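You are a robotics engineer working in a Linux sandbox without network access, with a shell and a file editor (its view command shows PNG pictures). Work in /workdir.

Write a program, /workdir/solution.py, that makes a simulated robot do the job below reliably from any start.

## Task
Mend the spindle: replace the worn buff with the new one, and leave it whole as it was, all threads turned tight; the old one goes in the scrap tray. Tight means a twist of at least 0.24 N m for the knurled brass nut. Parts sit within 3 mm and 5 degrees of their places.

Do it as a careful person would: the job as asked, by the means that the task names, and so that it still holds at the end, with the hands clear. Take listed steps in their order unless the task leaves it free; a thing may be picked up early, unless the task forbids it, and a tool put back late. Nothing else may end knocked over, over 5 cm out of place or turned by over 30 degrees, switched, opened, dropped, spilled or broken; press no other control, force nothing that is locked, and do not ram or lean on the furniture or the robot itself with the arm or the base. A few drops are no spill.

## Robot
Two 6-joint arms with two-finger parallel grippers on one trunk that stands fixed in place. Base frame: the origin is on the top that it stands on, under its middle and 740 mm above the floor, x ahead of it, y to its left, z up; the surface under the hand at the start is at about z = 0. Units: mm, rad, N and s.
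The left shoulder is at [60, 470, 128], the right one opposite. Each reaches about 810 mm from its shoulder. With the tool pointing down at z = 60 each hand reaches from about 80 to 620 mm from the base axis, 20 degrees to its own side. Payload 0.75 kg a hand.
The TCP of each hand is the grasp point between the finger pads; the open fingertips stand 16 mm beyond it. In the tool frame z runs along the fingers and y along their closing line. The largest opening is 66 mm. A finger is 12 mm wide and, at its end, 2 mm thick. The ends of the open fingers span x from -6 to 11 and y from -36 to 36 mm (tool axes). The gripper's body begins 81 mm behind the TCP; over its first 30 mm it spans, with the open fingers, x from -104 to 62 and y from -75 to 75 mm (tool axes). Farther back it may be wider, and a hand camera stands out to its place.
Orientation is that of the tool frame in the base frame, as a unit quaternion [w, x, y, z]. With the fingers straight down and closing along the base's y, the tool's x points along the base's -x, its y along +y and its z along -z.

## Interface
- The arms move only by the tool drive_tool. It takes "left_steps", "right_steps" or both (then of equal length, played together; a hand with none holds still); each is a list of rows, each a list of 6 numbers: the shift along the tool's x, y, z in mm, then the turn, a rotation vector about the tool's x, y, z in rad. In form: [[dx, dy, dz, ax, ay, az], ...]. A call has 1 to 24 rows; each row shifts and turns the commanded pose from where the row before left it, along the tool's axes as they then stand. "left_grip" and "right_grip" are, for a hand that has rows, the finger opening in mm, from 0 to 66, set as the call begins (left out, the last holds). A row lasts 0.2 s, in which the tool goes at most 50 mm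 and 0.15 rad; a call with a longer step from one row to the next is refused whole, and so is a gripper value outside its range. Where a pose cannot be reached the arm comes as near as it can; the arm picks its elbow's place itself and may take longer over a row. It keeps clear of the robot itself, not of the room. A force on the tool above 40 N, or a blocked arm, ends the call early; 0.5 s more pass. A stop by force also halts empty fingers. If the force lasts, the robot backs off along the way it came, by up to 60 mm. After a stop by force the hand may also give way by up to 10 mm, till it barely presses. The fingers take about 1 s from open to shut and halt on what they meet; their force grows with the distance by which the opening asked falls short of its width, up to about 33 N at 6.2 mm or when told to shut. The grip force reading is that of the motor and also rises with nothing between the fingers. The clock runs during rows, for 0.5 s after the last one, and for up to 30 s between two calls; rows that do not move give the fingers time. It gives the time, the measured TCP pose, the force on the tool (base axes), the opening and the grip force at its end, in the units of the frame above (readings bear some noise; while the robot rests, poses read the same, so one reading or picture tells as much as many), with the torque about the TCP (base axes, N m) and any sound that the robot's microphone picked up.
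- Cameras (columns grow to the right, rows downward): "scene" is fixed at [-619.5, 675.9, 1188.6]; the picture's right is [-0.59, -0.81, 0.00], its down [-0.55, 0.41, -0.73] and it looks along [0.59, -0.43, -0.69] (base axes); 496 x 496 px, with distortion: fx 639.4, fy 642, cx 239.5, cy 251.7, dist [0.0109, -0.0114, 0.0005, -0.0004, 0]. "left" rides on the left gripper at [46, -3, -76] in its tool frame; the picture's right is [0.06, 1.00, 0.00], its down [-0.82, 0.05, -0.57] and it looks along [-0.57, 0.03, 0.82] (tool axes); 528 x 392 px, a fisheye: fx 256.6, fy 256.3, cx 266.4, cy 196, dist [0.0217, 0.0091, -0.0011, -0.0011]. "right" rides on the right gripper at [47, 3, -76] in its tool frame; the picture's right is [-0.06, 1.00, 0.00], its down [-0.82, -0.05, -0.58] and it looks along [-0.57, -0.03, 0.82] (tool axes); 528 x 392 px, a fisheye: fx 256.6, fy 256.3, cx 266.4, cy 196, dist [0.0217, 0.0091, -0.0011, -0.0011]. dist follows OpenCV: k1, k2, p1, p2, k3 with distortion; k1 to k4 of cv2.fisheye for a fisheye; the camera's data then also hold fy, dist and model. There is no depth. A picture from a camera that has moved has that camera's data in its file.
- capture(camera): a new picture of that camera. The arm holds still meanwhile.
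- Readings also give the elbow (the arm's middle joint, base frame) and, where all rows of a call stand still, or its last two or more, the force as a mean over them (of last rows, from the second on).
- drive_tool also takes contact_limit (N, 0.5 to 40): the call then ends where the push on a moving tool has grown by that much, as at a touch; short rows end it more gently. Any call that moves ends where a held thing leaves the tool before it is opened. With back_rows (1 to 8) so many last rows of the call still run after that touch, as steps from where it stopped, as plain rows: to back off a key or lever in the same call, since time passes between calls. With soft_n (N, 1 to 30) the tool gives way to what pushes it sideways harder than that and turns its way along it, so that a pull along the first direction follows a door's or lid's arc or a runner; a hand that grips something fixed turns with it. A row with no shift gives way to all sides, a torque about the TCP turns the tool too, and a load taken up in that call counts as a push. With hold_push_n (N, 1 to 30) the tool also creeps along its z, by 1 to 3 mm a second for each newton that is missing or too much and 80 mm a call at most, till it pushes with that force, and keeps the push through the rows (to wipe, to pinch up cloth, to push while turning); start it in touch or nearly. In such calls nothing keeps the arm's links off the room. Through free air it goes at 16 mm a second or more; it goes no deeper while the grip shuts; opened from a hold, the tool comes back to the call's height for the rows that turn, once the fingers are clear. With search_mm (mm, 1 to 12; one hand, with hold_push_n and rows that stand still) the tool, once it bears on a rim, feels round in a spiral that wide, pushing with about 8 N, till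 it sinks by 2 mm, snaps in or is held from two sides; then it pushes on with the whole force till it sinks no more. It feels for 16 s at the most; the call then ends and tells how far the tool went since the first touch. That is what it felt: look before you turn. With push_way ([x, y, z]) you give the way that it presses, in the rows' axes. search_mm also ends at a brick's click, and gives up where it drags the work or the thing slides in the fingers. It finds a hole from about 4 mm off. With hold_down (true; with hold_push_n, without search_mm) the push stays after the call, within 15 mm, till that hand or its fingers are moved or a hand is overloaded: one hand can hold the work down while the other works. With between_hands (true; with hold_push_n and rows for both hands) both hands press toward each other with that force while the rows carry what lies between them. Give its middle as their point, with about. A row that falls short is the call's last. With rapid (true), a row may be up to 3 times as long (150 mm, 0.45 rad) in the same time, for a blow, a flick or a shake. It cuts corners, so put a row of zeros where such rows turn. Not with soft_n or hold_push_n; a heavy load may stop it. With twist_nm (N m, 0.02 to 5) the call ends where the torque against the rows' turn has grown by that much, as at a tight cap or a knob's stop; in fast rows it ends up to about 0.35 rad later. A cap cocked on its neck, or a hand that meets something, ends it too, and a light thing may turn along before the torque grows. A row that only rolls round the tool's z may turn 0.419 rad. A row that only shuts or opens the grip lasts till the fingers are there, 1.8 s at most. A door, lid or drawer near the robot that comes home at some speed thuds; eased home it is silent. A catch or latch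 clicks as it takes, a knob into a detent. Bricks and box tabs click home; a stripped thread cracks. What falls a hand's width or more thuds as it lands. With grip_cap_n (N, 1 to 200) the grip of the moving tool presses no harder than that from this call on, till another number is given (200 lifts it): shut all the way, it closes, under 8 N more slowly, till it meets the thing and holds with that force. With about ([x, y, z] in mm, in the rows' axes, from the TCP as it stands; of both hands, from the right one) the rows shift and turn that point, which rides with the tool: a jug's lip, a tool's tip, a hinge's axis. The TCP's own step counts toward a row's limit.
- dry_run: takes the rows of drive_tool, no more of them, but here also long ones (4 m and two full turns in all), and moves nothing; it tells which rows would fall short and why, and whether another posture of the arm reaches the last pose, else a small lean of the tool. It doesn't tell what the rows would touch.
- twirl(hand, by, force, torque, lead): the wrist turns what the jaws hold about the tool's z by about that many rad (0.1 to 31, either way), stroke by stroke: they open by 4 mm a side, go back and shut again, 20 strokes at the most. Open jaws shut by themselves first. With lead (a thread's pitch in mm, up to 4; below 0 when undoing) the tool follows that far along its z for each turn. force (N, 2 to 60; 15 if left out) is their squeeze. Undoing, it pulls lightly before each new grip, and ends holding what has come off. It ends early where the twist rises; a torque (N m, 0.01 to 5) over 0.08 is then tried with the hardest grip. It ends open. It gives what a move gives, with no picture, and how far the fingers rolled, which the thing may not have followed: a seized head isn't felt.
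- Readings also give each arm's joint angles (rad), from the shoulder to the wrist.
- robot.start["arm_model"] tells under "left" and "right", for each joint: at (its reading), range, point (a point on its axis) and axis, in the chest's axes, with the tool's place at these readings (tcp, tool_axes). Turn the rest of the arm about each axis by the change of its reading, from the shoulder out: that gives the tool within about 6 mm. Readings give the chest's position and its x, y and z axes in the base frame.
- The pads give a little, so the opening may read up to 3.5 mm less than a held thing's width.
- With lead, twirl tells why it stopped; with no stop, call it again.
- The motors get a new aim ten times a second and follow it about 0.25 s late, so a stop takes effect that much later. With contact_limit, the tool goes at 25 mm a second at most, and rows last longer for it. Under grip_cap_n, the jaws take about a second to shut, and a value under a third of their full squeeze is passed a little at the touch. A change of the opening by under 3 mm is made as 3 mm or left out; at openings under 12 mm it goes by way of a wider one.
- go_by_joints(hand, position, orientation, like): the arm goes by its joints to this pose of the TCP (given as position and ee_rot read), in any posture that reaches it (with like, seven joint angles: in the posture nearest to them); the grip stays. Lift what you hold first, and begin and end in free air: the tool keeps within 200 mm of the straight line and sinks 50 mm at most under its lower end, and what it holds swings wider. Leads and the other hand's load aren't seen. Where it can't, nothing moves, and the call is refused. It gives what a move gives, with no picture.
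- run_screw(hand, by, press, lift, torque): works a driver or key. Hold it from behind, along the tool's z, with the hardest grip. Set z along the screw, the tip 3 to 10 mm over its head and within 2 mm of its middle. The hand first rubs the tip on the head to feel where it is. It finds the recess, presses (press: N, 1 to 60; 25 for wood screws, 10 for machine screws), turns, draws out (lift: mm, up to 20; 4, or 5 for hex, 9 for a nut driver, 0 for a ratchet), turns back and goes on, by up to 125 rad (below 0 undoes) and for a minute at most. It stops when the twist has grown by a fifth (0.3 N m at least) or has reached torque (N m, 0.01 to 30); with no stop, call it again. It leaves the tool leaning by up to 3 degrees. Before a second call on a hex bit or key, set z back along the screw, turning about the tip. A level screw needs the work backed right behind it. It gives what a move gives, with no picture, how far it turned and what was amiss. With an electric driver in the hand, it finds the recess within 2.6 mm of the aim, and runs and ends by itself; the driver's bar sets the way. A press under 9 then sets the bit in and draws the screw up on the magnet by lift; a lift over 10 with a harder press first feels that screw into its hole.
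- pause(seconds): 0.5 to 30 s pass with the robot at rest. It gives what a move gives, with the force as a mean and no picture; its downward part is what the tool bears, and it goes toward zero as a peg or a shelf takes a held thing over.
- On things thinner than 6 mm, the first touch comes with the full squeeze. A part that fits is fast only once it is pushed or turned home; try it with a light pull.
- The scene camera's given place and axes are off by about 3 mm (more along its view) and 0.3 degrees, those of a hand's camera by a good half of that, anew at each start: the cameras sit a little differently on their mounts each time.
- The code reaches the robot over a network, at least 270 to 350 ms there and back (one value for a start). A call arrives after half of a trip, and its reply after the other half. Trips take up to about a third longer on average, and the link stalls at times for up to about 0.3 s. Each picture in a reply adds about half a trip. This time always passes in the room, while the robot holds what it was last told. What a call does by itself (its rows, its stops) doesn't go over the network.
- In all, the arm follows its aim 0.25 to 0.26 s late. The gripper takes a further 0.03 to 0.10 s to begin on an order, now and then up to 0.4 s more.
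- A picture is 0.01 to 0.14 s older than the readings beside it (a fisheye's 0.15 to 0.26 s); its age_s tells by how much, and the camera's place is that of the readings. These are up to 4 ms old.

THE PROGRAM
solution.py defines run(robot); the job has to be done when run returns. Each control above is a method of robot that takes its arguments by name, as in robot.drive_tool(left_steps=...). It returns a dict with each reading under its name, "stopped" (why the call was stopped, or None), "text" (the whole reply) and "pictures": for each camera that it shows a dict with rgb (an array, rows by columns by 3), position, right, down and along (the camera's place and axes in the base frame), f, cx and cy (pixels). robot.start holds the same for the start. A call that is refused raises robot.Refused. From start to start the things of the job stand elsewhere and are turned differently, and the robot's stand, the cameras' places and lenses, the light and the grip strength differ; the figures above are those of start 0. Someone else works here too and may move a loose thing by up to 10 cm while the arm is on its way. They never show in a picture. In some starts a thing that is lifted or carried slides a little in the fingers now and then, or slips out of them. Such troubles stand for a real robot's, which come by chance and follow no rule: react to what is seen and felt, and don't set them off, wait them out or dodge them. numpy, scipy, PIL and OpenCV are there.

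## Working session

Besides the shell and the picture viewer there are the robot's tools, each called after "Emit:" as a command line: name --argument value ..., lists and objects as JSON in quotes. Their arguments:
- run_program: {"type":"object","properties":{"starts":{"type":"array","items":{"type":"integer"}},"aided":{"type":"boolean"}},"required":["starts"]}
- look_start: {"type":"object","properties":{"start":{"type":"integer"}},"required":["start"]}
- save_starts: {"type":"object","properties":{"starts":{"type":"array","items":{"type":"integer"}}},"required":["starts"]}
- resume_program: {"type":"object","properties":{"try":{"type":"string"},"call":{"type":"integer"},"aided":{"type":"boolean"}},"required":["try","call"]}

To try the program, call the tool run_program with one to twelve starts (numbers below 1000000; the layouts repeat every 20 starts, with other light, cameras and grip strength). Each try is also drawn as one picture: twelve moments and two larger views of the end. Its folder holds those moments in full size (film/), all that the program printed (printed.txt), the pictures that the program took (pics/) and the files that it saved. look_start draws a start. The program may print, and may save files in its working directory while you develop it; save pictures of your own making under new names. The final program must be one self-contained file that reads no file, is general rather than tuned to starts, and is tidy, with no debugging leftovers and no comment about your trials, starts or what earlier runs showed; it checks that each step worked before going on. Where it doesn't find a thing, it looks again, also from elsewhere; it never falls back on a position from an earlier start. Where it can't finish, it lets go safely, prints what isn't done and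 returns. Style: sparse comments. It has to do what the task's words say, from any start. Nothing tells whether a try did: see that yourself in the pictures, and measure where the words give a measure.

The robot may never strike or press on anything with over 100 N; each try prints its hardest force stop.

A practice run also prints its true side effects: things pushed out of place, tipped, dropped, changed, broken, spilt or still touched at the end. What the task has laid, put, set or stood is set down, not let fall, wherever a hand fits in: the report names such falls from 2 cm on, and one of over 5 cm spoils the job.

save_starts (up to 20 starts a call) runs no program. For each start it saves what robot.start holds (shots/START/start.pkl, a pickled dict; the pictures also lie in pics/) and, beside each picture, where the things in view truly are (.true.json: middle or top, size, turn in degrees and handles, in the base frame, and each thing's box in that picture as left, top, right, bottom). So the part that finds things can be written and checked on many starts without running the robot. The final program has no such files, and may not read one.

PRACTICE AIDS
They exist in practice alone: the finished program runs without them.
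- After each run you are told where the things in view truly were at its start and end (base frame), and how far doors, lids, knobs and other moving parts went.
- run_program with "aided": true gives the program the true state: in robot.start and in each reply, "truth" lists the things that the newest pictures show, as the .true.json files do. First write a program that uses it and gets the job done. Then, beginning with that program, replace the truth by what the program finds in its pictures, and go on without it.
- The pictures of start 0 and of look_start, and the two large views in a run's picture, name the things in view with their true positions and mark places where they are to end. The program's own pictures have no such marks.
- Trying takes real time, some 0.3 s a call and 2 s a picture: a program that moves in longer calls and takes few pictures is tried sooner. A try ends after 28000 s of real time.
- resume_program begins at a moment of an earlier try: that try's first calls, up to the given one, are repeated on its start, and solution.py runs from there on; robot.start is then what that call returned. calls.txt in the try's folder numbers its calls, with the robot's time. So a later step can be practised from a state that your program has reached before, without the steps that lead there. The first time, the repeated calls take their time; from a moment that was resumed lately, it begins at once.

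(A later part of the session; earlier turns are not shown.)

```bash
cd /workdir; ls; wc -l src/*.py dev/*.py; cat src/a_base.py src/b_things.py
```

```text
dev
pics
runs
shots
solution.py
src
start0
view
  163 src/a_base.py
   58 src/b_things.py
  158 src/c_vision.py
  229 src/d_arm.py
    4 dev/build.py
  608 dev/core.py
  121 dev/fit0.py
   30 dev/geo.py
   39 dev/kin.py
    9 dev/mont.py
   37 dev/rec.py
   34 dev/rig0.py
   10 dev/show.py
   23 dev/t1.py
   52 dev/t2.py
   22 dev/t3.py
   18 dev/t4.py
   34 dev/t5.py
   20 dev/t6.py
   22 dev/t7.py
   41 dev/t8.py
   32 dev/t9.py
 1764 total
import numpy as np
import cv2
from scipy.spatial import ConvexHull
from scipy.spatial.transform import Rotation

UP = np.array([0.0, 0.0, 1.0])


class Trouble(Exception):
    """A step cannot be done."""


# ---------------------------------------------------------------- geometry

def rot(v):
    return cv2.Rodrigues(np.asarray(v, float))[0]


def rotvec(R):
    return Rotation.from_matrix(R).as_rotvec()


def frame(R=None, p=(0, 0, 0)):
    M = np.eye(4)
    if R is not None:
        M[:3, :3] = R
    M[:3, 3] = p
    return M


def inv(M):
    return frame(M[:3, :3].T, -M[:3, :3].T @ M[:3, 3])


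def apply(M, P):
    return np.asarray(P, float) @ M[:3, :3].T + M[:3, 3]


def unit(v):
    return v / (np.linalg.norm(v, axis=-1, keepdims=True) + 1e-12)


def offset(A, B):
    """The shift and turn that take pose B to pose A."""
    return np.r_[A[:3, 3] - B[:3, 3], rotvec(A[:3, :3] @ B[:3, :3].T)]


def nudged(M, d):
    return frame(rot(d[3:]) @ M[:3, :3], M[:3, 3] + d[:3])


def lean(axis):
    """Degrees between an axis and the vertical."""
    return np.degrees(np.arccos(np.clip(axis[2], -1, 1)))


# ---------------------------------------------------------------- shapes

class Turned:
    """A body of revolution, as frusta (low radius, high radius, low z, high z) from the bottom up."""

    def __init__(self, steps, bore=0.0):
        self.steps = np.array(steps, float)
        self.bore = bore
        self.rings = sorted({ring for a, b, z0, z1 in steps for ring in ((a, z0), (b, z1))})
        if bore:
            self.rings += [(bore, steps[0][2]), (bore, steps[-1][3])]

    def edges(self, eye, gap):
        """Points and tangents of the rims and of the outline as seen from eye."""
        points, tangents = [], []
        for r, z in self.rings:
            n = max(12, int(2 * np.pi * r / gap))
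            a = (np.arange(n) + 0.5) * 2 * np.pi / n
            points.append(np.c_[r * np.cos(a), r * np.sin(a), np.full(n, z)])
            tangents.append(np.c_[-np.sin(a), np.cos(a), np.zeros(n)])
        for r0, r1, z0, z1 in self.steps:
            slope = (r1 - r0) / (z1 - z0)
            c = (r0 + slope * (eye[2] - z0)) / max(np.hypot(*eye[:2]), 1e-6)
            n = int(1.5 * (z1 - z0) / gap)
            if abs(c) > 0.9 or not n:
                continue
            t = (np.arange(n) + 0.5) / n
            for side in (-1, 1):
                a = np.arctan2(eye[1], eye[0]) + side * np.arccos(c)
                out = np.array([np.cos(a), np.sin(a), 0])
                points.append(np.outer(r0 + (r1 - r0) * t, out) + np.outer(z0 + (z1 - z0) * t, UP))
                tangents.append(np.tile(slope * out + UP, (n, 1)))
        return np.vstack(points), np.vstack(tangents)

    def hides(self, P, eye, slack=0.15):
        D = eye - P
        dz = np.where(np.abs(D[:, 2]) < 1e-9, 1e-9, D[:, 2])
        hidden = np.zeros(len(P), bool)
        for k, (r0, r1, z0, z1) in enumerate(self.steps):
            based = k > 0 and self.steps[k - 1, 1] >= r0
            capped = k + 1 < len(self.steps) and self.steps[k + 1, 0] >= r1
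            ta = (z0 + (-slack if based else slack) - P[:, 2]) / dz
            tb = (z1 + (slack if capped else -slack) - P[:, 2]) / dz
            t0, t1 = np.maximum(np.minimum(ta, tb), 0), np.minimum(np.maximum(ta, tb), 1)
            slope = (r1 - r0) / (z1 - z0)
            r, dr = r0 - slack + slope * (P[:, 2] - z0), slope * D[:, 2]
            a = D[:, 0] ** 2 + D[:, 1] ** 2 - dr ** 2
            b = P[:, 0] * D[:, 0] + P[:, 1] * D[:, 1] - r * dr
            c = P[:, 0] ** 2 + P[:, 1] ** 2 - r ** 2
            tm = np.clip(-b / np.where(np.abs(a) < 1e-9, 1e-9, a), t0, t1)
            hidden |= (t1 > t0) & (np.min([(a * t + 2 * b) * t + c for t in (t0, t1, tm)], 0) < 0)
        return hidden


class Slab:
    """A flat block with a bevelled rim, given as (inset, z) pairs. Only its outline counts as an edge."""

    def __init__(self, half, rim):
        self.half, self.rim = np.array(half, float), np.array(rim, float)

    def edges(self, eye, gap):
        points, tangents = [], []
        for k in (0, 1):
            for side in (-1, 1):
                out = self.half[k] - self.rim[:, 0]
                i = np.argmax(np.arctan2(out - side * eye[k], eye[2] - self.rim[:, 1]))
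                along = np.arange(4 - self.half[1 - k], self.half[1 - k] - 4, gap)
                P = np.zeros((len(along), 3))
                P[:, k], P[:, 1 - k], P[:, 2] = side * out[i], along, self.rim[i, 1]
                points.append(P)
                tangents.append(np.tile(np.eye(3)[1 - k], (len(P), 1)))
        return np.vstack(points), np.vstack(tangents)

    def hides(self, P, eye):
        return np.zeros(len(P), bool)


class Lines:
    """Straight edges that hide nothing."""

    def __init__(self, ends):
        self.ends = np.array(ends, float)

    def edges(self, eye, gap):
        runs = [np.linspace(a, b, 2 + int(np.linalg.norm(b - a) / gap)) for a, b in self.ends]
        return np.vstack(runs), np.vstack([np.tile(unit(r[-1] - r[0]), (len(r), 1)) for r in runs])

    def hides(self, P, eye):
        return np.zeros(len(P), bool)


class Lump:
    """A convex body that only hides things."""

    def __init__(self, corners):
        self.corners = np.array(corners, float)
        self.faces = ConvexHull(self.corners).equations

    def hides(self, P, eye, margin=0.8):
        start = P @ self.faces[:, :3].T + self.faces[:, 3] - margin
        rate = (eye - P) @ self.faces[:, :3].T
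        t = -start / np.where(np.abs(rate) < 1e-9, 1e-9, rate)
        return np.where(rate < 0, t, 0).max(1).clip(0) < np.where(rate >= 0, t, 1).min(1).clip(None, 1)


def discs(*rows):
    return [(r, r, z0, z1) for r, z0, z1 in rows]


# ---------------------------------------------------------------- the spindle, its parts and the hand

class Part:
    """A ring on the spindle. It is gripped by its top step, with the hand pitched by so many degrees."""

    def __init__(self, name, steps, pitch, tips):
        self.name, self.pitch, self.tips = name, pitch, tips
        self.shape = Turned(discs(*steps), BORE)
        self.radius = max(s[0] for s in steps)
        self.width, self.height = 2 * steps[-1][0], steps[-1][2]
        self.seat = None
        self.place = None


BORE, SHAFT_RADIUS, SHAFT_TOP, SHOULDER = 6.0, 5.0, 176.0, 40.0
BUFF = [(44.8, 0, 18), (20, 18, 32)]
BASE = [(Slab((50, 70), [(0, 1), (0, 8.5), (2.6, 11.7)]), frame()),
        (Turned([(30, 22, 12, SHOULDER)]), frame())]
BASE += [(Turned(discs((5.4, 12, 15))), frame(p=(x, y, 0))) for x in (-35.7, 35.7) for y in (-55.7, 55.7)]


def make_parts():
    """The stack from the bottom up, and the new buff. A buff sits so low that the palm must lean past the shaft."""
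    stack = [Part("worn buff", BUFF, 42, 20.0),
             Part("brush", [(45, 0, 17.5), (27, 17.5, 18), (20, 18, 32)], 20, 20.0),
             Part("spacer", [(14, 0, 16)], 20, 3.0),
             Part("burnisher", [(38, 0, 14), (20, 14, 28)], 20, 16.0),
             Part("flange", [(24, 0, 4), (15, 4, 14)], 20, 5.8),
             Part("nut", [(11.2, 0, 4), (18, 4, 16)], 0, 2.0)]
    z = SHOULDER
    for part in stack:
        part.seat, z = z, z + part.height
    new = Part("new buff", BUFF, 42, 20.0)
    new.seat = SHOULDER
    return stack, new


def spindle_bodies(stack):
    low = stack[-1].seat + stack[-1].height if stack else SHOULDER
    shaft = [(Turned(discs((SHAFT_RADIUS, low, SHAFT_TOP))), frame())] if low < SHAFT_TOP else []
    return BASE + shaft + [(part.shape, frame(p=(0, 0, part.seat))) for part in stack]


# One finger in the tool frame, with y counted outward from the end of its pad.
FINGER_EDGES = np.array([[[8.4, 0.09, 16.24], [0.6, -0.07, 15.9]],
                         [[-2.0, 0.23, 14.13], [-21.44, 5.37, -41.72]],
                         [[8.54, 3.73, 14.59], [16.03, 17.99, -21.31]]])
FINGER_LUMPS = [[(9.3, 0, 16.5), (-0.7, 0, 16.5), (9.3, 2.5, 16.5), (-0.7, 2.5, 16.5),
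                 (-25, 6, -53), (17, 5, -33), (18.5, 23, -33), (-25, 30, -53)],
                [(17, 5, -33), (20, 30, -33), (23, 7, -45), (23, 36, -42), (23, 7, -72), (23, 45, -72),
                 (-25, 6, -53), (-25, 40, -53), (-25, 7, -72), (-25, 45, -72)]]
FINGER_CORNER = np.array([9.3, 0, 16.5])


def on_finger(points, side, gap):
    return (np.array(points, float) + [0, gap / 2, 0]) * [1, side, 1]
```

```bash
cd /workdir; cat src/c_vision.py
```

```text
# ---------------------------------------------------------------- pictures

class View:
    """A picture, its lens, and the bodies (in the camera's frame) that stand in the way."""

    def __init__(self, picture):
        self.rgb = np.asarray(picture["rgb"])
        self.size = np.array(self.rgb.shape[1::-1])
        self.focus = np.array([picture["f"], picture.get("fy", picture["f"])], float)
        self.centre = np.array([picture["cx"], picture["cy"]], float)
        self.dist = np.r_[np.array(picture.get("dist", []), float), np.zeros(5)]
        self.fisheye = picture.get("model") == "fisheye"
        axes = np.array([picture["right"], picture["down"], picture["along"]], float).T
        self.pose = frame(Rotation.from_matrix(axes).as_matrix(), picture["position"])
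        r, g, b = np.moveaxis(np.sqrt(self.rgb.astype(np.float32) + 8) * 16, 2, 0)
        self.tones = np.dstack([(r + g + b) / 3, 1.2 * (r - g), 0.6 * (r + g) - 1.2 * b])
        self.screens = []
        self.mask = np.zeros(self.rgb.shape[:2], bool)
        self.ridges = None

    def pixels(self, P):
        k = self.dist
        if self.fisheye:
            r = np.hypot(P[..., 0], P[..., 1]) + 1e-9
            t = np.minimum(np.arctan2(r, P[..., 2]), 1.7)
            s = t * t
            xy = P[..., :2] * (t * (1 + s * (k[0] + s * (k[1] + s * (k[2] + s * k[3])))) / r)[..., None]
        else:
            x, y = np.moveaxis(P[..., :2] / np.maximum(P[..., 2:], 1e-3), -1, 0).clip(-1.5, 1.5)
            s = x * x + y * y
            g = 1 + s * (k[0] + s * (k[1] + s * k[4]))
            xy = np.stack([x * g + 2 * k[2] * x * y + k[3] * (s + 2 * x * x),
                           y * g + k[2] * (s + 2 * y * y) + 2 * k[3] * x * y], -1)
        return xy * self.focus + self.centre

    def rays(self, uv):
        aim = uv = np.asarray(uv, float)
        for _ in range(4):
            xy = (aim - self.centre) / self.focus
            t = np.linalg.norm(xy, axis=-1, keepdims=True) + 1e-9
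            ray = np.concatenate([xy * np.sin(t) / t, np.cos(t)] if self.fisheye else [xy, t * 0 + 1], -1)
            aim = aim + uv - self.pixels(ray)
        return unit(ray)

    def inside(self, uv, margin=3):
        return ((uv > margin) & (uv < self.size - 1 - margin)).all(-1)

    def lookup(self, image, uv):
        at = np.clip(np.round(uv).astype(int), 0, self.size - 1)
        return image[at[..., 1], at[..., 0]]

    def add_fingers(self, mount, gap):
        mask = np.zeros(self.mask.shape, np.uint8)
        for side in (-1, 1):
            for corners in FINGER_LUMPS:
                lump = Lump(apply(inv(mount), on_finger(corners, side, gap)))
                self.screens.append((lump, frame()))
                cv2.fillConvexPoly(mask, cv2.convexHull(self.pixels(lump.corners).astype(np.int32)), 1)
        self.mask = cv2.dilate(mask, np.ones((5, 5), np.uint8)) > 0

    def outline(self, M, bodies, gap=2.0, screened=True):
        """The visible edge points of bodies at pose M in the camera: points, pixels and normals."""
        eye = inv(M)[:3, 3]
        found = [(B, *shape.edges(apply(inv(B), eye), gap)) for shape, B in bodies]
        P = np.vstack([apply(B, p) for B, p, _ in found])
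        D = np.vstack([d @ B[:3, :3].T for B, _, d in found])
        uv = self.pixels(apply(M, P))
        keep = self.inside(uv) if screened else np.ones(len(P), bool)
        for shape, B in bodies + [(s, inv(M) @ B) for s, B in self.screens if screened]:
            keep[keep] = ~shape.hides(apply(inv(B), P[keep]), apply(inv(B), eye))
        P, D, uv = P[keep], D[keep], uv[keep]
        along = unit(self.pixels(apply(M, P + 0.1 * D)) - uv)
        return P, uv, np.c_[along[:, 1], -along[:, 0]]

    def nearest_edges(self, uv, normals, width):
        """How far along each normal the likeliest edge lies, and its contrast."""
        reach = np.ceil(2.2 * width) + 1
        s = np.arange(-reach, reach + 0.01, 0.5)
        tones = 0
        for aside in (-1.2, 0, 1.2):
            at = (uv + aside * normals[:, ::-1] * [-1, 1])[:, None] + s[:, None] * normals[:, None]
            tones = tones + cv2.remap(self.tones, at.astype(np.float32), None, cv2.INTER_CUBIC,
                                      borderMode=cv2.BORDER_REPLICATE)
        g, s = np.linalg.norm(tones[:, 4:] - tones[:, :-4], axis=2) / 6, s[2:-2]
        peak = (g[:, 1:-1] >= g[:, :-2]) & (g[:, 1:-1] > g[:, 2:])
        merit = peak * np.sqrt(g[:, 1:-1]) * np.exp(-0.5 * (s[1:-1] / (1.2 * width)) ** 2)
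        k = merit.argmax(1) + 1
        a, b, c = (g[np.arange(len(g)), k + i] for i in (-1, 0, 1))
        return s[k] + 0.5 * np.clip(0.5 * (a - c) / np.minimum(a - 2 * b + c, -1e-6), -0.5, 0.5), b * peak.any(1)

    def edge_strength(self, uv, normals):
        """From 0 to 1: how clear an edge with that normal lies at each pixel."""
        if self.ridges is None:
            smooth = cv2.GaussianBlur(self.tones, (0, 0), 1.1)
            gx, gy = cv2.Sobel(smooth, cv2.CV_32F, 1, 0) / 8, cv2.Sobel(smooth, cv2.CV_32F, 0, 1) / 8
            g = [np.linalg.norm(gx * np.cos(a) + gy * np.sin(a), axis=2) for a in np.arange(8) * np.pi / 8]
            self.ridges = np.array([cv2.GaussianBlur(np.tanh(np.maximum(g[k] - g[k - 4], 0) / 6), (0, 0), 1.0)
                                    for k in range(8)])
            self.ridges[:, self.mask] = 0.15
            self.ridges[:, [0, -1]] = self.ridges[:, :, [0, -1]] = 0.1
        way = np.round(np.arctan2(normals[..., 1], normals[..., 0]) * 8 / np.pi).astype(int) % 8
        at = np.clip(np.round(uv).astype(int), 0, self.size - 1)
        return self.ridges[way, at[..., 1], at[..., 0]]


class Fit:
    """The pose of bodies in a picture, refined on their edges from pose M, with a prior about pose mean."""

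    def __init__(self, view, bodies, M, spread, mean=None, widths=(3, 2, 1.5, 1.2, 1.2)):
        mean = M if mean is None else mean
        prior = np.linalg.inv(spread) if np.ndim(spread) == 2 else np.diag(1 / np.square(spread))
        self.pose, self.count, self.support, self.info = M, 0, 0.0, np.zeros((6, 6))
        for width in widths:
            P, uv, normals = view.outline(M, bodies)
            if len(P) < 12:
                return
            miss, contrast = view.nearest_edges(uv, normals, width)
            X = apply(M, P)
            G = np.stack([((view.pixels(X + 0.01 * e) - uv) * normals).sum(1) * 100 for e in np.eye(3)], 1)
            J = np.c_[G, np.cross(X - M[:3, 3], G)]
            sure, pull, step = np.clip((contrast - 2) / 8, 0, 1), prior @ offset(M, mean), np.zeros(6)
            for k in range(5):
                w = sure / (1 + ((miss - J @ step) / (width * (0.5 if k else 1))) ** 2) ** 2
                info = J.T @ (J * w[:, None])
                step = np.linalg.solve(info + prior, J.T @ (w * miss) - pull)
            M = nudged(M, step)
        self.pose, self.count, self.info = M, len(P), info
        self.support = float((np.clip((contrast - 2) / 4, 0, 1) * (np.abs(miss - J @ step) < 0.9)).mean())


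def best_aim(view, bodies, M, reach):
    """M turned about the camera so that the outline lies best on the picture's edges, within reach pixels."""
    span = np.arange(-reach, reach + 1, 1.5)
    shifts = np.stack(np.meshgrid(span, span), -1).reshape(-1, 1, 2)
    found = []
    for roll in np.linspace(-1, 1, 5) * reach / 350:
        rolled = frame(rot(unit(M[:3, 3]) * roll)) @ M
        _, uv, normals = view.outline(rolled, bodies, 5.0)
        if len(uv) >= 12:
            score = view.edge_strength(uv + shifts, normals).mean(1)
            a, b = view.rays([uv.mean(0), uv.mean(0) + shifts[score.argmax(), 0]])
            found.append((score.max(), frame(rot(np.cross(a, b))) @ rolled))
    return max(found, key=lambda f: f[0])[1] if found else M


def camera_mount(view, mount, gap):
    """The camera's pose on the hand, corrected by where the fingers appear."""
    bodies = [(Lines([on_finger(edge, side, gap) for edge in FINGER_EDGES for side in (-1, 1)]), frame())]
    M = inv(mount)
    P, uv, normals = view.outline(M, bodies)
    shifts = np.stack(np.meshgrid(np.arange(-4, 4.1, 0.5), np.arange(-4, 4.1, 0.5), np.arange(-8, 8.1, 1)), -1)
    shifts = shifts.reshape(-1, 1, 3)
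    score = view.edge_strength(view.pixels(apply(M, P) + shifts), normals).mean(1)
    first = frame(p=shifts[score.argmax(), 0]) @ M
    fit = Fit(view, bodies, first, (2, 2, 3, 0.003, 0.003, 0.003), M, (2, 1.5, 1, 1))
    return inv(fit.pose), fit.support
```

```bash
cd /workdir; cat src/d_arm.py; cat dev/rec.py; cat solution.py; cat dev/build.py dev/show.py
```

```text
# ---------------------------------------------------------------- arms

JOINTS = [0, 1, 3, 4, 5, 6]
FRICTION = np.array([0.006, 0.0105, 0.009, 0.004, 0.005, 0.004])
DROOP = np.array([0, 0.009, 0.004, 0, 0.004, 0])
# What the readings may be off by: the stand, the plate's turn, joint zeros, joint scales, the hand's seat.
ERROR_SPREAD = np.r_[12, 12, 3, 0.1, 0.012, 0.012, 0.012, 0.04, 0.04, 0.04, [0.008] * 6, [1.0] * 3, [0.008] * 3]
MID_POSTURE = np.array([0, 0, 1.8, 0, 1.0, 0])


class Hold:
    """A point and an upward axis in the tool frame. Of the two rolling joints, one stays at a fixed angle."""

    def __init__(self, point, axis, roll=0.0):
        self.point, self.axis = np.array(point, float), unit(np.array(axis, float))
        self.fixed, self.roll = (3 if self.axis[2] > -0.87 else 5), roll

    @staticmethod
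    def pitched(degrees, point=(0, 0, 0)):
        return Hold(point, [-np.sin(np.radians(degrees)), 0, -np.cos(np.radians(degrees))])


class Arm:
    """One arm: its kinematics, what its camera has shown about their errors, and its moves."""

    def __init__(self, robot, side):
        self.robot, self.side = robot, side
        start = robot.start
        model = start["arm_model"][side]
        chest = frame(np.array(start["chest axes"], float).T, start["chest position"])
        self.zero = np.array(model["at"])[JOINTS]
        self.limits = np.array(model["range"])[JOINTS]
        self.pivots = apply(chest, np.array(model["point"])[JOINTS])
        self.axes = unit(np.array(model["axis"])[JOINTS] @ chest[:3, :3].T)
        self.tool = chest @ frame(Rotation.from_matrix(np.array(model["tool_axes"]).T).as_matrix(), model["tcp"])
        self.shoulder = self.pivots[1]
        self.error, self.doubt = np.zeros(len(ERROR_SPREAD)), np.diag(ERROR_SPREAD ** 2)
        self.lag = np.array([DROOP + FRICTION, DROOP - FRICTION])
        self.take(start)
        self.command = self.chain(self.q)[0]
        self.mount = inv(self.command) @ View(start["pictures"][side]).pose
        self.hold = Hold.pitched(0)

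    def chain(self, q):
        """The tool's pose, and each joint's axis and pivot."""
        M, axes, pivots = np.eye(4), [], []
        for axis, pivot, turn in zip(self.axes, self.pivots, q - self.zero):
            axes.append(M[:3, :3] @ axis)
            pivots.append(apply(M, pivot))
            R = rot(axis * turn)
            M = M @ frame(R, pivot - R @ pivot)
        return M @ self.tool, np.array(axes), np.array(pivots)

    def true_chain(self, q, error=None):
        e = self.error if error is None else error
        M, axes, pivots = self.chain(q + e[4:10] + e[10:16] * (q - MID_POSTURE - [self.zero[0], 0, 0, 0, 0, 0]))
        return frame(p=e[:3]) @ M @ frame(rot(e[19:22]), e[16:19]), axes, pivots + e[:3]

    def pose(self, q=None):
        return self.true_chain(self.q if q is None else q)[0]

    def where(self, hold=None):
        return apply(self.pose(), (hold or self.hold).point)

    def take(self, reply):
        """Note a reply's readings, with the joint angles made to agree with the finer reading of the pose."""
        w, x, y, z = reply[self.side + "_ee_rot"]
        read = frame(Rotation.from_quat([x, y, z, w]).as_matrix(), reply[self.side + "_position"])
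        q = np.array(reply[self.side + "_joint angles"], float)[JOINTS]
        M, axes, pivots = self.chain(q)
        weight = np.array([1, 1, 1, 100, 100, 100])
        J = np.vstack([np.cross(axes, M[:3, 3] - pivots).T, axes.T]) * weight[:, None]
        self.q = q + np.linalg.solve(J.T @ J + 900 * np.eye(6), J.T @ (offset(read, M) * weight))
        self.gap = reply[self.side + "_finger_gap"]
        self.reply = reply
        return reply

    def solve(self, hold, target, q=None, up=UP):
        """Joint angles that put the hold's point at target with its axis along up; None if out of reach."""
        if q is None:
            way = np.asarray(target)[:2] - self.shoulder[:2]
            ahead = self.tool[:2, 3] - self.shoulder[:2]
            turn = np.arctan2(ahead[0] * way[1] - ahead[1] * way[0], ahead @ way)
            q = np.r_[self.zero[0] + turn * np.sign(self.axes[0, 2]), MID_POSTURE[1:]]
        q = np.array(q, float)
        q[hold.fixed] = hold.roll
        free = np.arange(6) != hold.fixed
        for _ in range(40):
            M, axes, pivots = self.true_chain(q)
            point, axis = apply(M, hold.point), M[:3, :3] @ hold.axis
            miss = np.r_[target - point, 200 * (up - axis)]
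            if np.abs(miss).max() < 0.02:
                return q if q[2] > 0.33 else None
            J = np.vstack([np.cross(axes, point - pivots).T, 200 * np.cross(axes, axis).T])[:, free]
            step = np.linalg.solve(J.T @ J + 10 * np.eye(5), J.T @ miss)
            q[free] += step * min(1, 0.4 / np.abs(step).max())
            q = np.clip(q, self.limits[:, 0] + 0.03, self.limits[:, 1] - 0.03)
        return None

    def call(self, name, **arguments):
        return self.take(getattr(self.robot, name)(**arguments))

    def send(self, commands, **options):
        """Play commanded joint angles, a row each."""
        poses = [self.command]
        for q in commands:
            goal, last = self.chain(q)[0], poses[-1]
            d = offset(goal, last)
            n = int(max(np.linalg.norm(d[:3]) / 48, np.linalg.norm(d[3:]) / 0.145)) + 1
            poses += [nudged(last, d * k / n) for k in range(1, n + 1)]
        steps = [inv(a) @ b for a, b in zip(poses, poses[1:])]
        rows = [np.r_[s[:3, 3], rotvec(s[:3, :3])].tolist() for s in steps]
        self.command = poses[-1]
        for k in range(0, len(rows), 24):
            if self.call("drive_tool", **{self.side + "_steps": rows[k:k + 24]}, **options)["stopped"]:
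                self.forget_command()
                return False
        return True

    def rest(self, q=None):
        """The command under which the joints stay at q with no pull on their friction."""
        return (self.q if q is None else q) - self.lag.mean(0)

    def forget_command(self):
        self.command = self.chain(self.rest())[0]

    def sync(self):
        """Make the command known again. Only in free air."""
        goal = self.chain(self.rest())[0]
        x, y, z, w = Rotation.from_matrix(goal[:3, :3]).as_quat()
        try:
            self.call("go_by_joints", hand=self.side, position=goal[:3, 3].tolist(), orientation=[w, x, y, z],
                      like=np.insert(self.q, 2, 0).tolist())
            self.command = goal
        except self.robot.Refused:
            pass

    def glide(self, path, learn=True):
        """Follow joint angles, leading each joint by its friction, and let the lead go at the end."""
        way, commands, last = np.zeros(6), [], self.q
        for q in path:
            way = np.where(np.abs(q - last) > 4e-4, np.sign(q - last), way)
            commands.append(self.rest(q) + way * (self.lag[0] - self.lag[1]) / 2)
            last = q
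        free = self.send(commands + commands[-1:] * 3 + [self.rest(last)])
        if free and learn:
            miss = np.clip(self.joint_miss(last), -0.004, 0.004)
            self.lag[0] += 0.7 * miss * (way < 0)
            self.lag[1] += 0.7 * miss * (way > 0)
            middle, half = self.lag.mean(0), np.clip((self.lag[0] - self.lag[1]) / 2, 0.3 * FRICTION, 2.5 * FRICTION)
            self.lag = np.array([middle + half, middle - half])
        return free

    def joint_miss(self, q):
        """Reading less q, with what the fixed rolling joint is off by put down to the other one."""
        miss, fixed = self.q - q, self.hold.fixed
        if fixed == 3:
            miss[5] += miss[3] * (self.chain(q)[1][3] @ self.chain(q)[1][5])
            miss[3] = 0
        return miss

    def line(self, hold, targets, pace):
        """Joint angles along straight lines through targets, pace mm a row; None if out of reach."""
        path, last = [self.q], self.where(hold)
        for target in targets:
            n = int(np.linalg.norm(target - last) / pace) + 1
            for point in np.linspace(last, target, n + 1)[1:]:
                path.append(self.solve(hold, point, path[-1]))
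                if path[-1] is None:
                    return None
            last = np.asarray(target, float)
        return path[1:]

    def move(self, *targets, hold=None, pace=25.0, learn=True):
        """Carry the hold's point straight through targets. A change of hold is spread over the way."""
        self.hold = hold or self.hold
        path = self.line(self.hold, targets, pace)
        if path is None:
            raise Trouble(f"the {self.side} hand cannot reach {np.round(targets[-1])}")
        first = self.solve(self.hold, self.where(), self.q)
        surplus = self.q - (path[0] if first is None else first)
        path = [path[0]] * max(0, int(np.abs(surplus).max() / 0.08) + 1 - len(path)) + path
        fade = np.linspace(1, 0, len(path) + 1)[1:]
        return self.glide([q + f * surplus for q, f in zip(path, fade)], learn)

    def miss(self, target):
        return target - self.where(), lean(self.pose()[:3, :3] @ self.hold.axis)

    def settle(self, target, across=0.4, height=0.8, tries=6):
        """Correct in small steps until the hold's point reads as being at target."""
        for k in range(tries + 1):
            d, tilt = self.miss(target)
            if np.hypot(*d[:2]) < across and abs(d[2]) < height and tilt < 0.5:
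                return True
            if k < tries:
                self.move(target, pace=10.0)
        return False

    def grip(self, gap, rows=2, **options):
        self.send([self.rest()] * rows, **{self.side + "_grip": float(gap)}, **options)

    def look(self):
        picture = self.robot.capture(camera=self.side)["pictures"][self.side]
        view = View(picture)
        view.pose = self.pose() @ self.mount
        view.add_fingers(self.mount, self.gap)
        return view

    def spindle_in_camera(self, spindle, error):
        return inv(self.true_chain(self.q, error)[0] @ self.mount) @ spindle @ frame(rot(UP * error[3]))

    def expect(self, spindle):
        """Where the spindle should appear in the camera, and how that depends on the errors."""
        M = self.spindle_in_camera(spindle, self.error)
        steps = np.diag(ERROR_SPREAD * 0.01)
        J = np.array([offset(self.spindle_in_camera(spindle, self.error + s), M) / s.sum() for s in steps]).T
        return M, J

    def learn(self, spindle, fit):
        """A Kalman step on the errors, from one sighting of the spindle."""
        noise = 6 * np.linalg.inv(fit.info + np.diag([1e-4] * 3 + [1.0] * 3)) + np.diag([0.2] * 3 + [0.0012] * 3) ** 2
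        before = self.error
        for _ in range(2):
            M, J = self.expect(spindle)
            gain = self.doubt @ J.T @ np.linalg.inv(J @ self.doubt @ J.T + noise)
            self.error = before + gain @ (offset(fit.pose, M) + J @ (self.error - before))
        self.doubt = self.doubt - gain @ J @ self.doubt + np.diag(ERROR_SPREAD * 0.004) ** 2
"""dev-only recorder: wraps the robot, logs calls, saves fit overlays"""
import pickle, numpy as np, cv2, os, time
import core
np.set_printoptions(suppress=True,precision=2,linewidth=220)
class Rec:
    def __init__(s,robot):
        s._r=robot; s.start=robot.start; s.Refused=robot.Refused; s.calls=[]; s.f=open('trace.txt','w'); s.fits=[]; s.truth=robot.start.get('truth'); s.clock=0
        global REC; REC=s
    def __getattr__(s,name):
        def f(**k):
            try: r=getattr(s._r,name)(**k)
            except s.Refused as e:
                s.calls.append((name,k,e)); log('REFUSED',name,e); raise
            s.calls.append((name,k,r))
            if r.get('truth') and name=='capture': s.truth=r['truth']
            s.clock=r.get('clock',s.clock)
            extra=[l for l in r['text'].split('\n') if not l.startswith(('left_','right_','chest','clock','taken','left joints allow','right joints allow'))]
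            if r.get('stopped') or extra: log('  #',name,r.get('stopped'),extra)
            return r
        return f
    def save(s):
        s.f.flush(); pickle.dump((s.start,[(n,k,r if isinstance(r,dict) else str(r)) for n,k,r in s.calls]),open('calls.pkl','wb'))
REC=None
def log(*a):
    print(f'[{len(REC.calls)} {REC.clock:.0f}s]',*a,file=REC.f); REC.f.flush()
def overlay(view,bodies,M,sc=2,crop=True,col=None):
    P,uv,n=view.outline(M,bodies)
    im=cv2.resize(view.rgb[...,::-1],None,fx=sc,fy=sc,interpolation=cv2.INTER_CUBIC)
    if len(uv):
        miss,c=view.nearest_edges(uv,n,1.2)
        for p,ok in zip(uv,(np.abs(miss)<.9)&(c>4)):
            cv2.circle(im,tuple(int(v) for v in np.round((p+.5)*sc-.5)),1,(0,255,0) if ok else (255,0,255),-1)
        if crop:
            lo=np.maximum((uv.min(0)-25)*sc,0).astype(int); hi=((uv.max(0)+25)*sc).astype(int); im=im[lo[1]:hi[1],lo[0]:hi[0]]
    return im
def shot(tag,view,bodies,M,**k):
    os.makedirs('ov',exist_ok=True); cv2.imwrite(f'ov/{len(REC.calls):04d}_{tag}.jpg',overlay(view,bodies,M,**k))
import sys; sys.path.insert(0,'/workdir/dev')
from core import *
from rec import *
def see(a,S,stack,tag):
    v=a.look(); B=spindle_bodies(stack); M,Jm=a.expect(S); C=Jm@a.doubt@Jm.T*4+np.diag([1,1,1,.005,.005,.005])**2
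    p=[0,0,170]; first=np.sqrt(C[3,3]+C[4,4])>.03
    M1=best_aim(v,B,M,30 if first else 6)
    f=Fit(v,B,M1,C,M); pre=v.pose[:3,:3]@(apply(f.pose,p)-apply(M,p)); pt=np.degrees(v.pose[:3,:3]@np.cross(M[:3,2],f.pose[:3,2]))
    a.learn(S,f); M=a.expect(S)[0]
    log(tag,'sup %.2f'%f.support,'pre',pre,pt[:2],'post',v.pose[:3,:3]@(apply(f.pose,p)-apply(M,p)),'q45',a.q[3:5])
    shot(tag,v,B,f.pose)
def run(robot):
    robot=Rec(robot)
    try: main(robot)
    finally: robot.save()
def main(robot):
    tr={t['name']:t for t in robot.start['truth']}
    S=frame(p=[*tr['clamping flange']['centre'][:2],0]); s=S[:3,3]
    stack,new=make_parts()
    arms=[Arm(robot,h) for h in('left','right')]
    a=min(arms,key=lambda a:np.linalg.norm(a.shoulder[:2]-s[:2]))
    m,sup=camera_mount(View(robot.start['pictures'][a.side]),a.mount,a.gap); log('mount',a.mount[:3,3],m[:3,3],sup); a.mount=m
    log('q',a.q); a.sync(); log('q',a.q)
    out=unit(np.r_[s[:2]-a.shoulder[:2],0]); lat=np.cross(UP,out)
    def go(p,hold=None,fine=True):
        a.move(p,hold=hold); d,t=a.miss(p); n=len(robot.calls)
        if fine: a.settle(p)
        d2,t2=a.miss(p)
        log('go',np.array([d@out,d@lat,d[2],t]),'->',len(robot.calls)-n,np.array([d2@out,d2@lat,d2[2],t2]),(a.lag*1000).round().astype(int).tolist())
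    go(s-out*120+UP*280,Hold.pitched(10),False); see(a,S,stack,'v')
    for back,z,pitch in[(60,230,20),(90,130,35),(0,205,0),(0,205,20),(0,215,42),(70,150,42),(90,70,42),(70,150,42)]:
        go(s-out*back+UP*z,Hold.pitched(pitch)); see(a,S,stack,'v')
    go(s-out*70+UP*215); go(s+UP*205,Hold.pitched(20))
    for d in[lat*20,0*lat,-lat*20,0*lat,lat*2,-lat,out*2,-out,UP*3,-UP*5]:
        go(s+UP*205+d); see(a,S,stack,'w')
    for i in range(2):
        a.call('pause',seconds=5); log('pause',a.miss(s+UP*200))
import glob,sys
code=''.join(open(f).read() for f in sorted(glob.glob('/workdir/src/*.py')))
open('/workdir/dev/core.py','w').write(code)
if 'final' in sys.argv: open('/workdir/solution.py','w').write(code)
import sys,glob,cv2,os
sys.path.insert(0,os.path.dirname(__file__))
from mont import montage
# show.py rundir out cols scale names...
d,out,cols,sc=sys.argv[1],sys.argv[2],int(sys.argv[3]),float(sys.argv[4])
fs=[]
for n in sys.argv[5:]:
    fs+=sorted(glob.glob(f'{d}/pics/{n}*.png'))
ims=[cv2.resize(cv2.imread(f),None,fx=sc,fy=sc,interpolation=cv2.INTER_CUBIC if sc>1 else cv2.INTER_AREA) for f in fs]
cv2.imwrite(out,montage(ims,cols,[os.path.basename(f)[:-4] for f in fs]))
```

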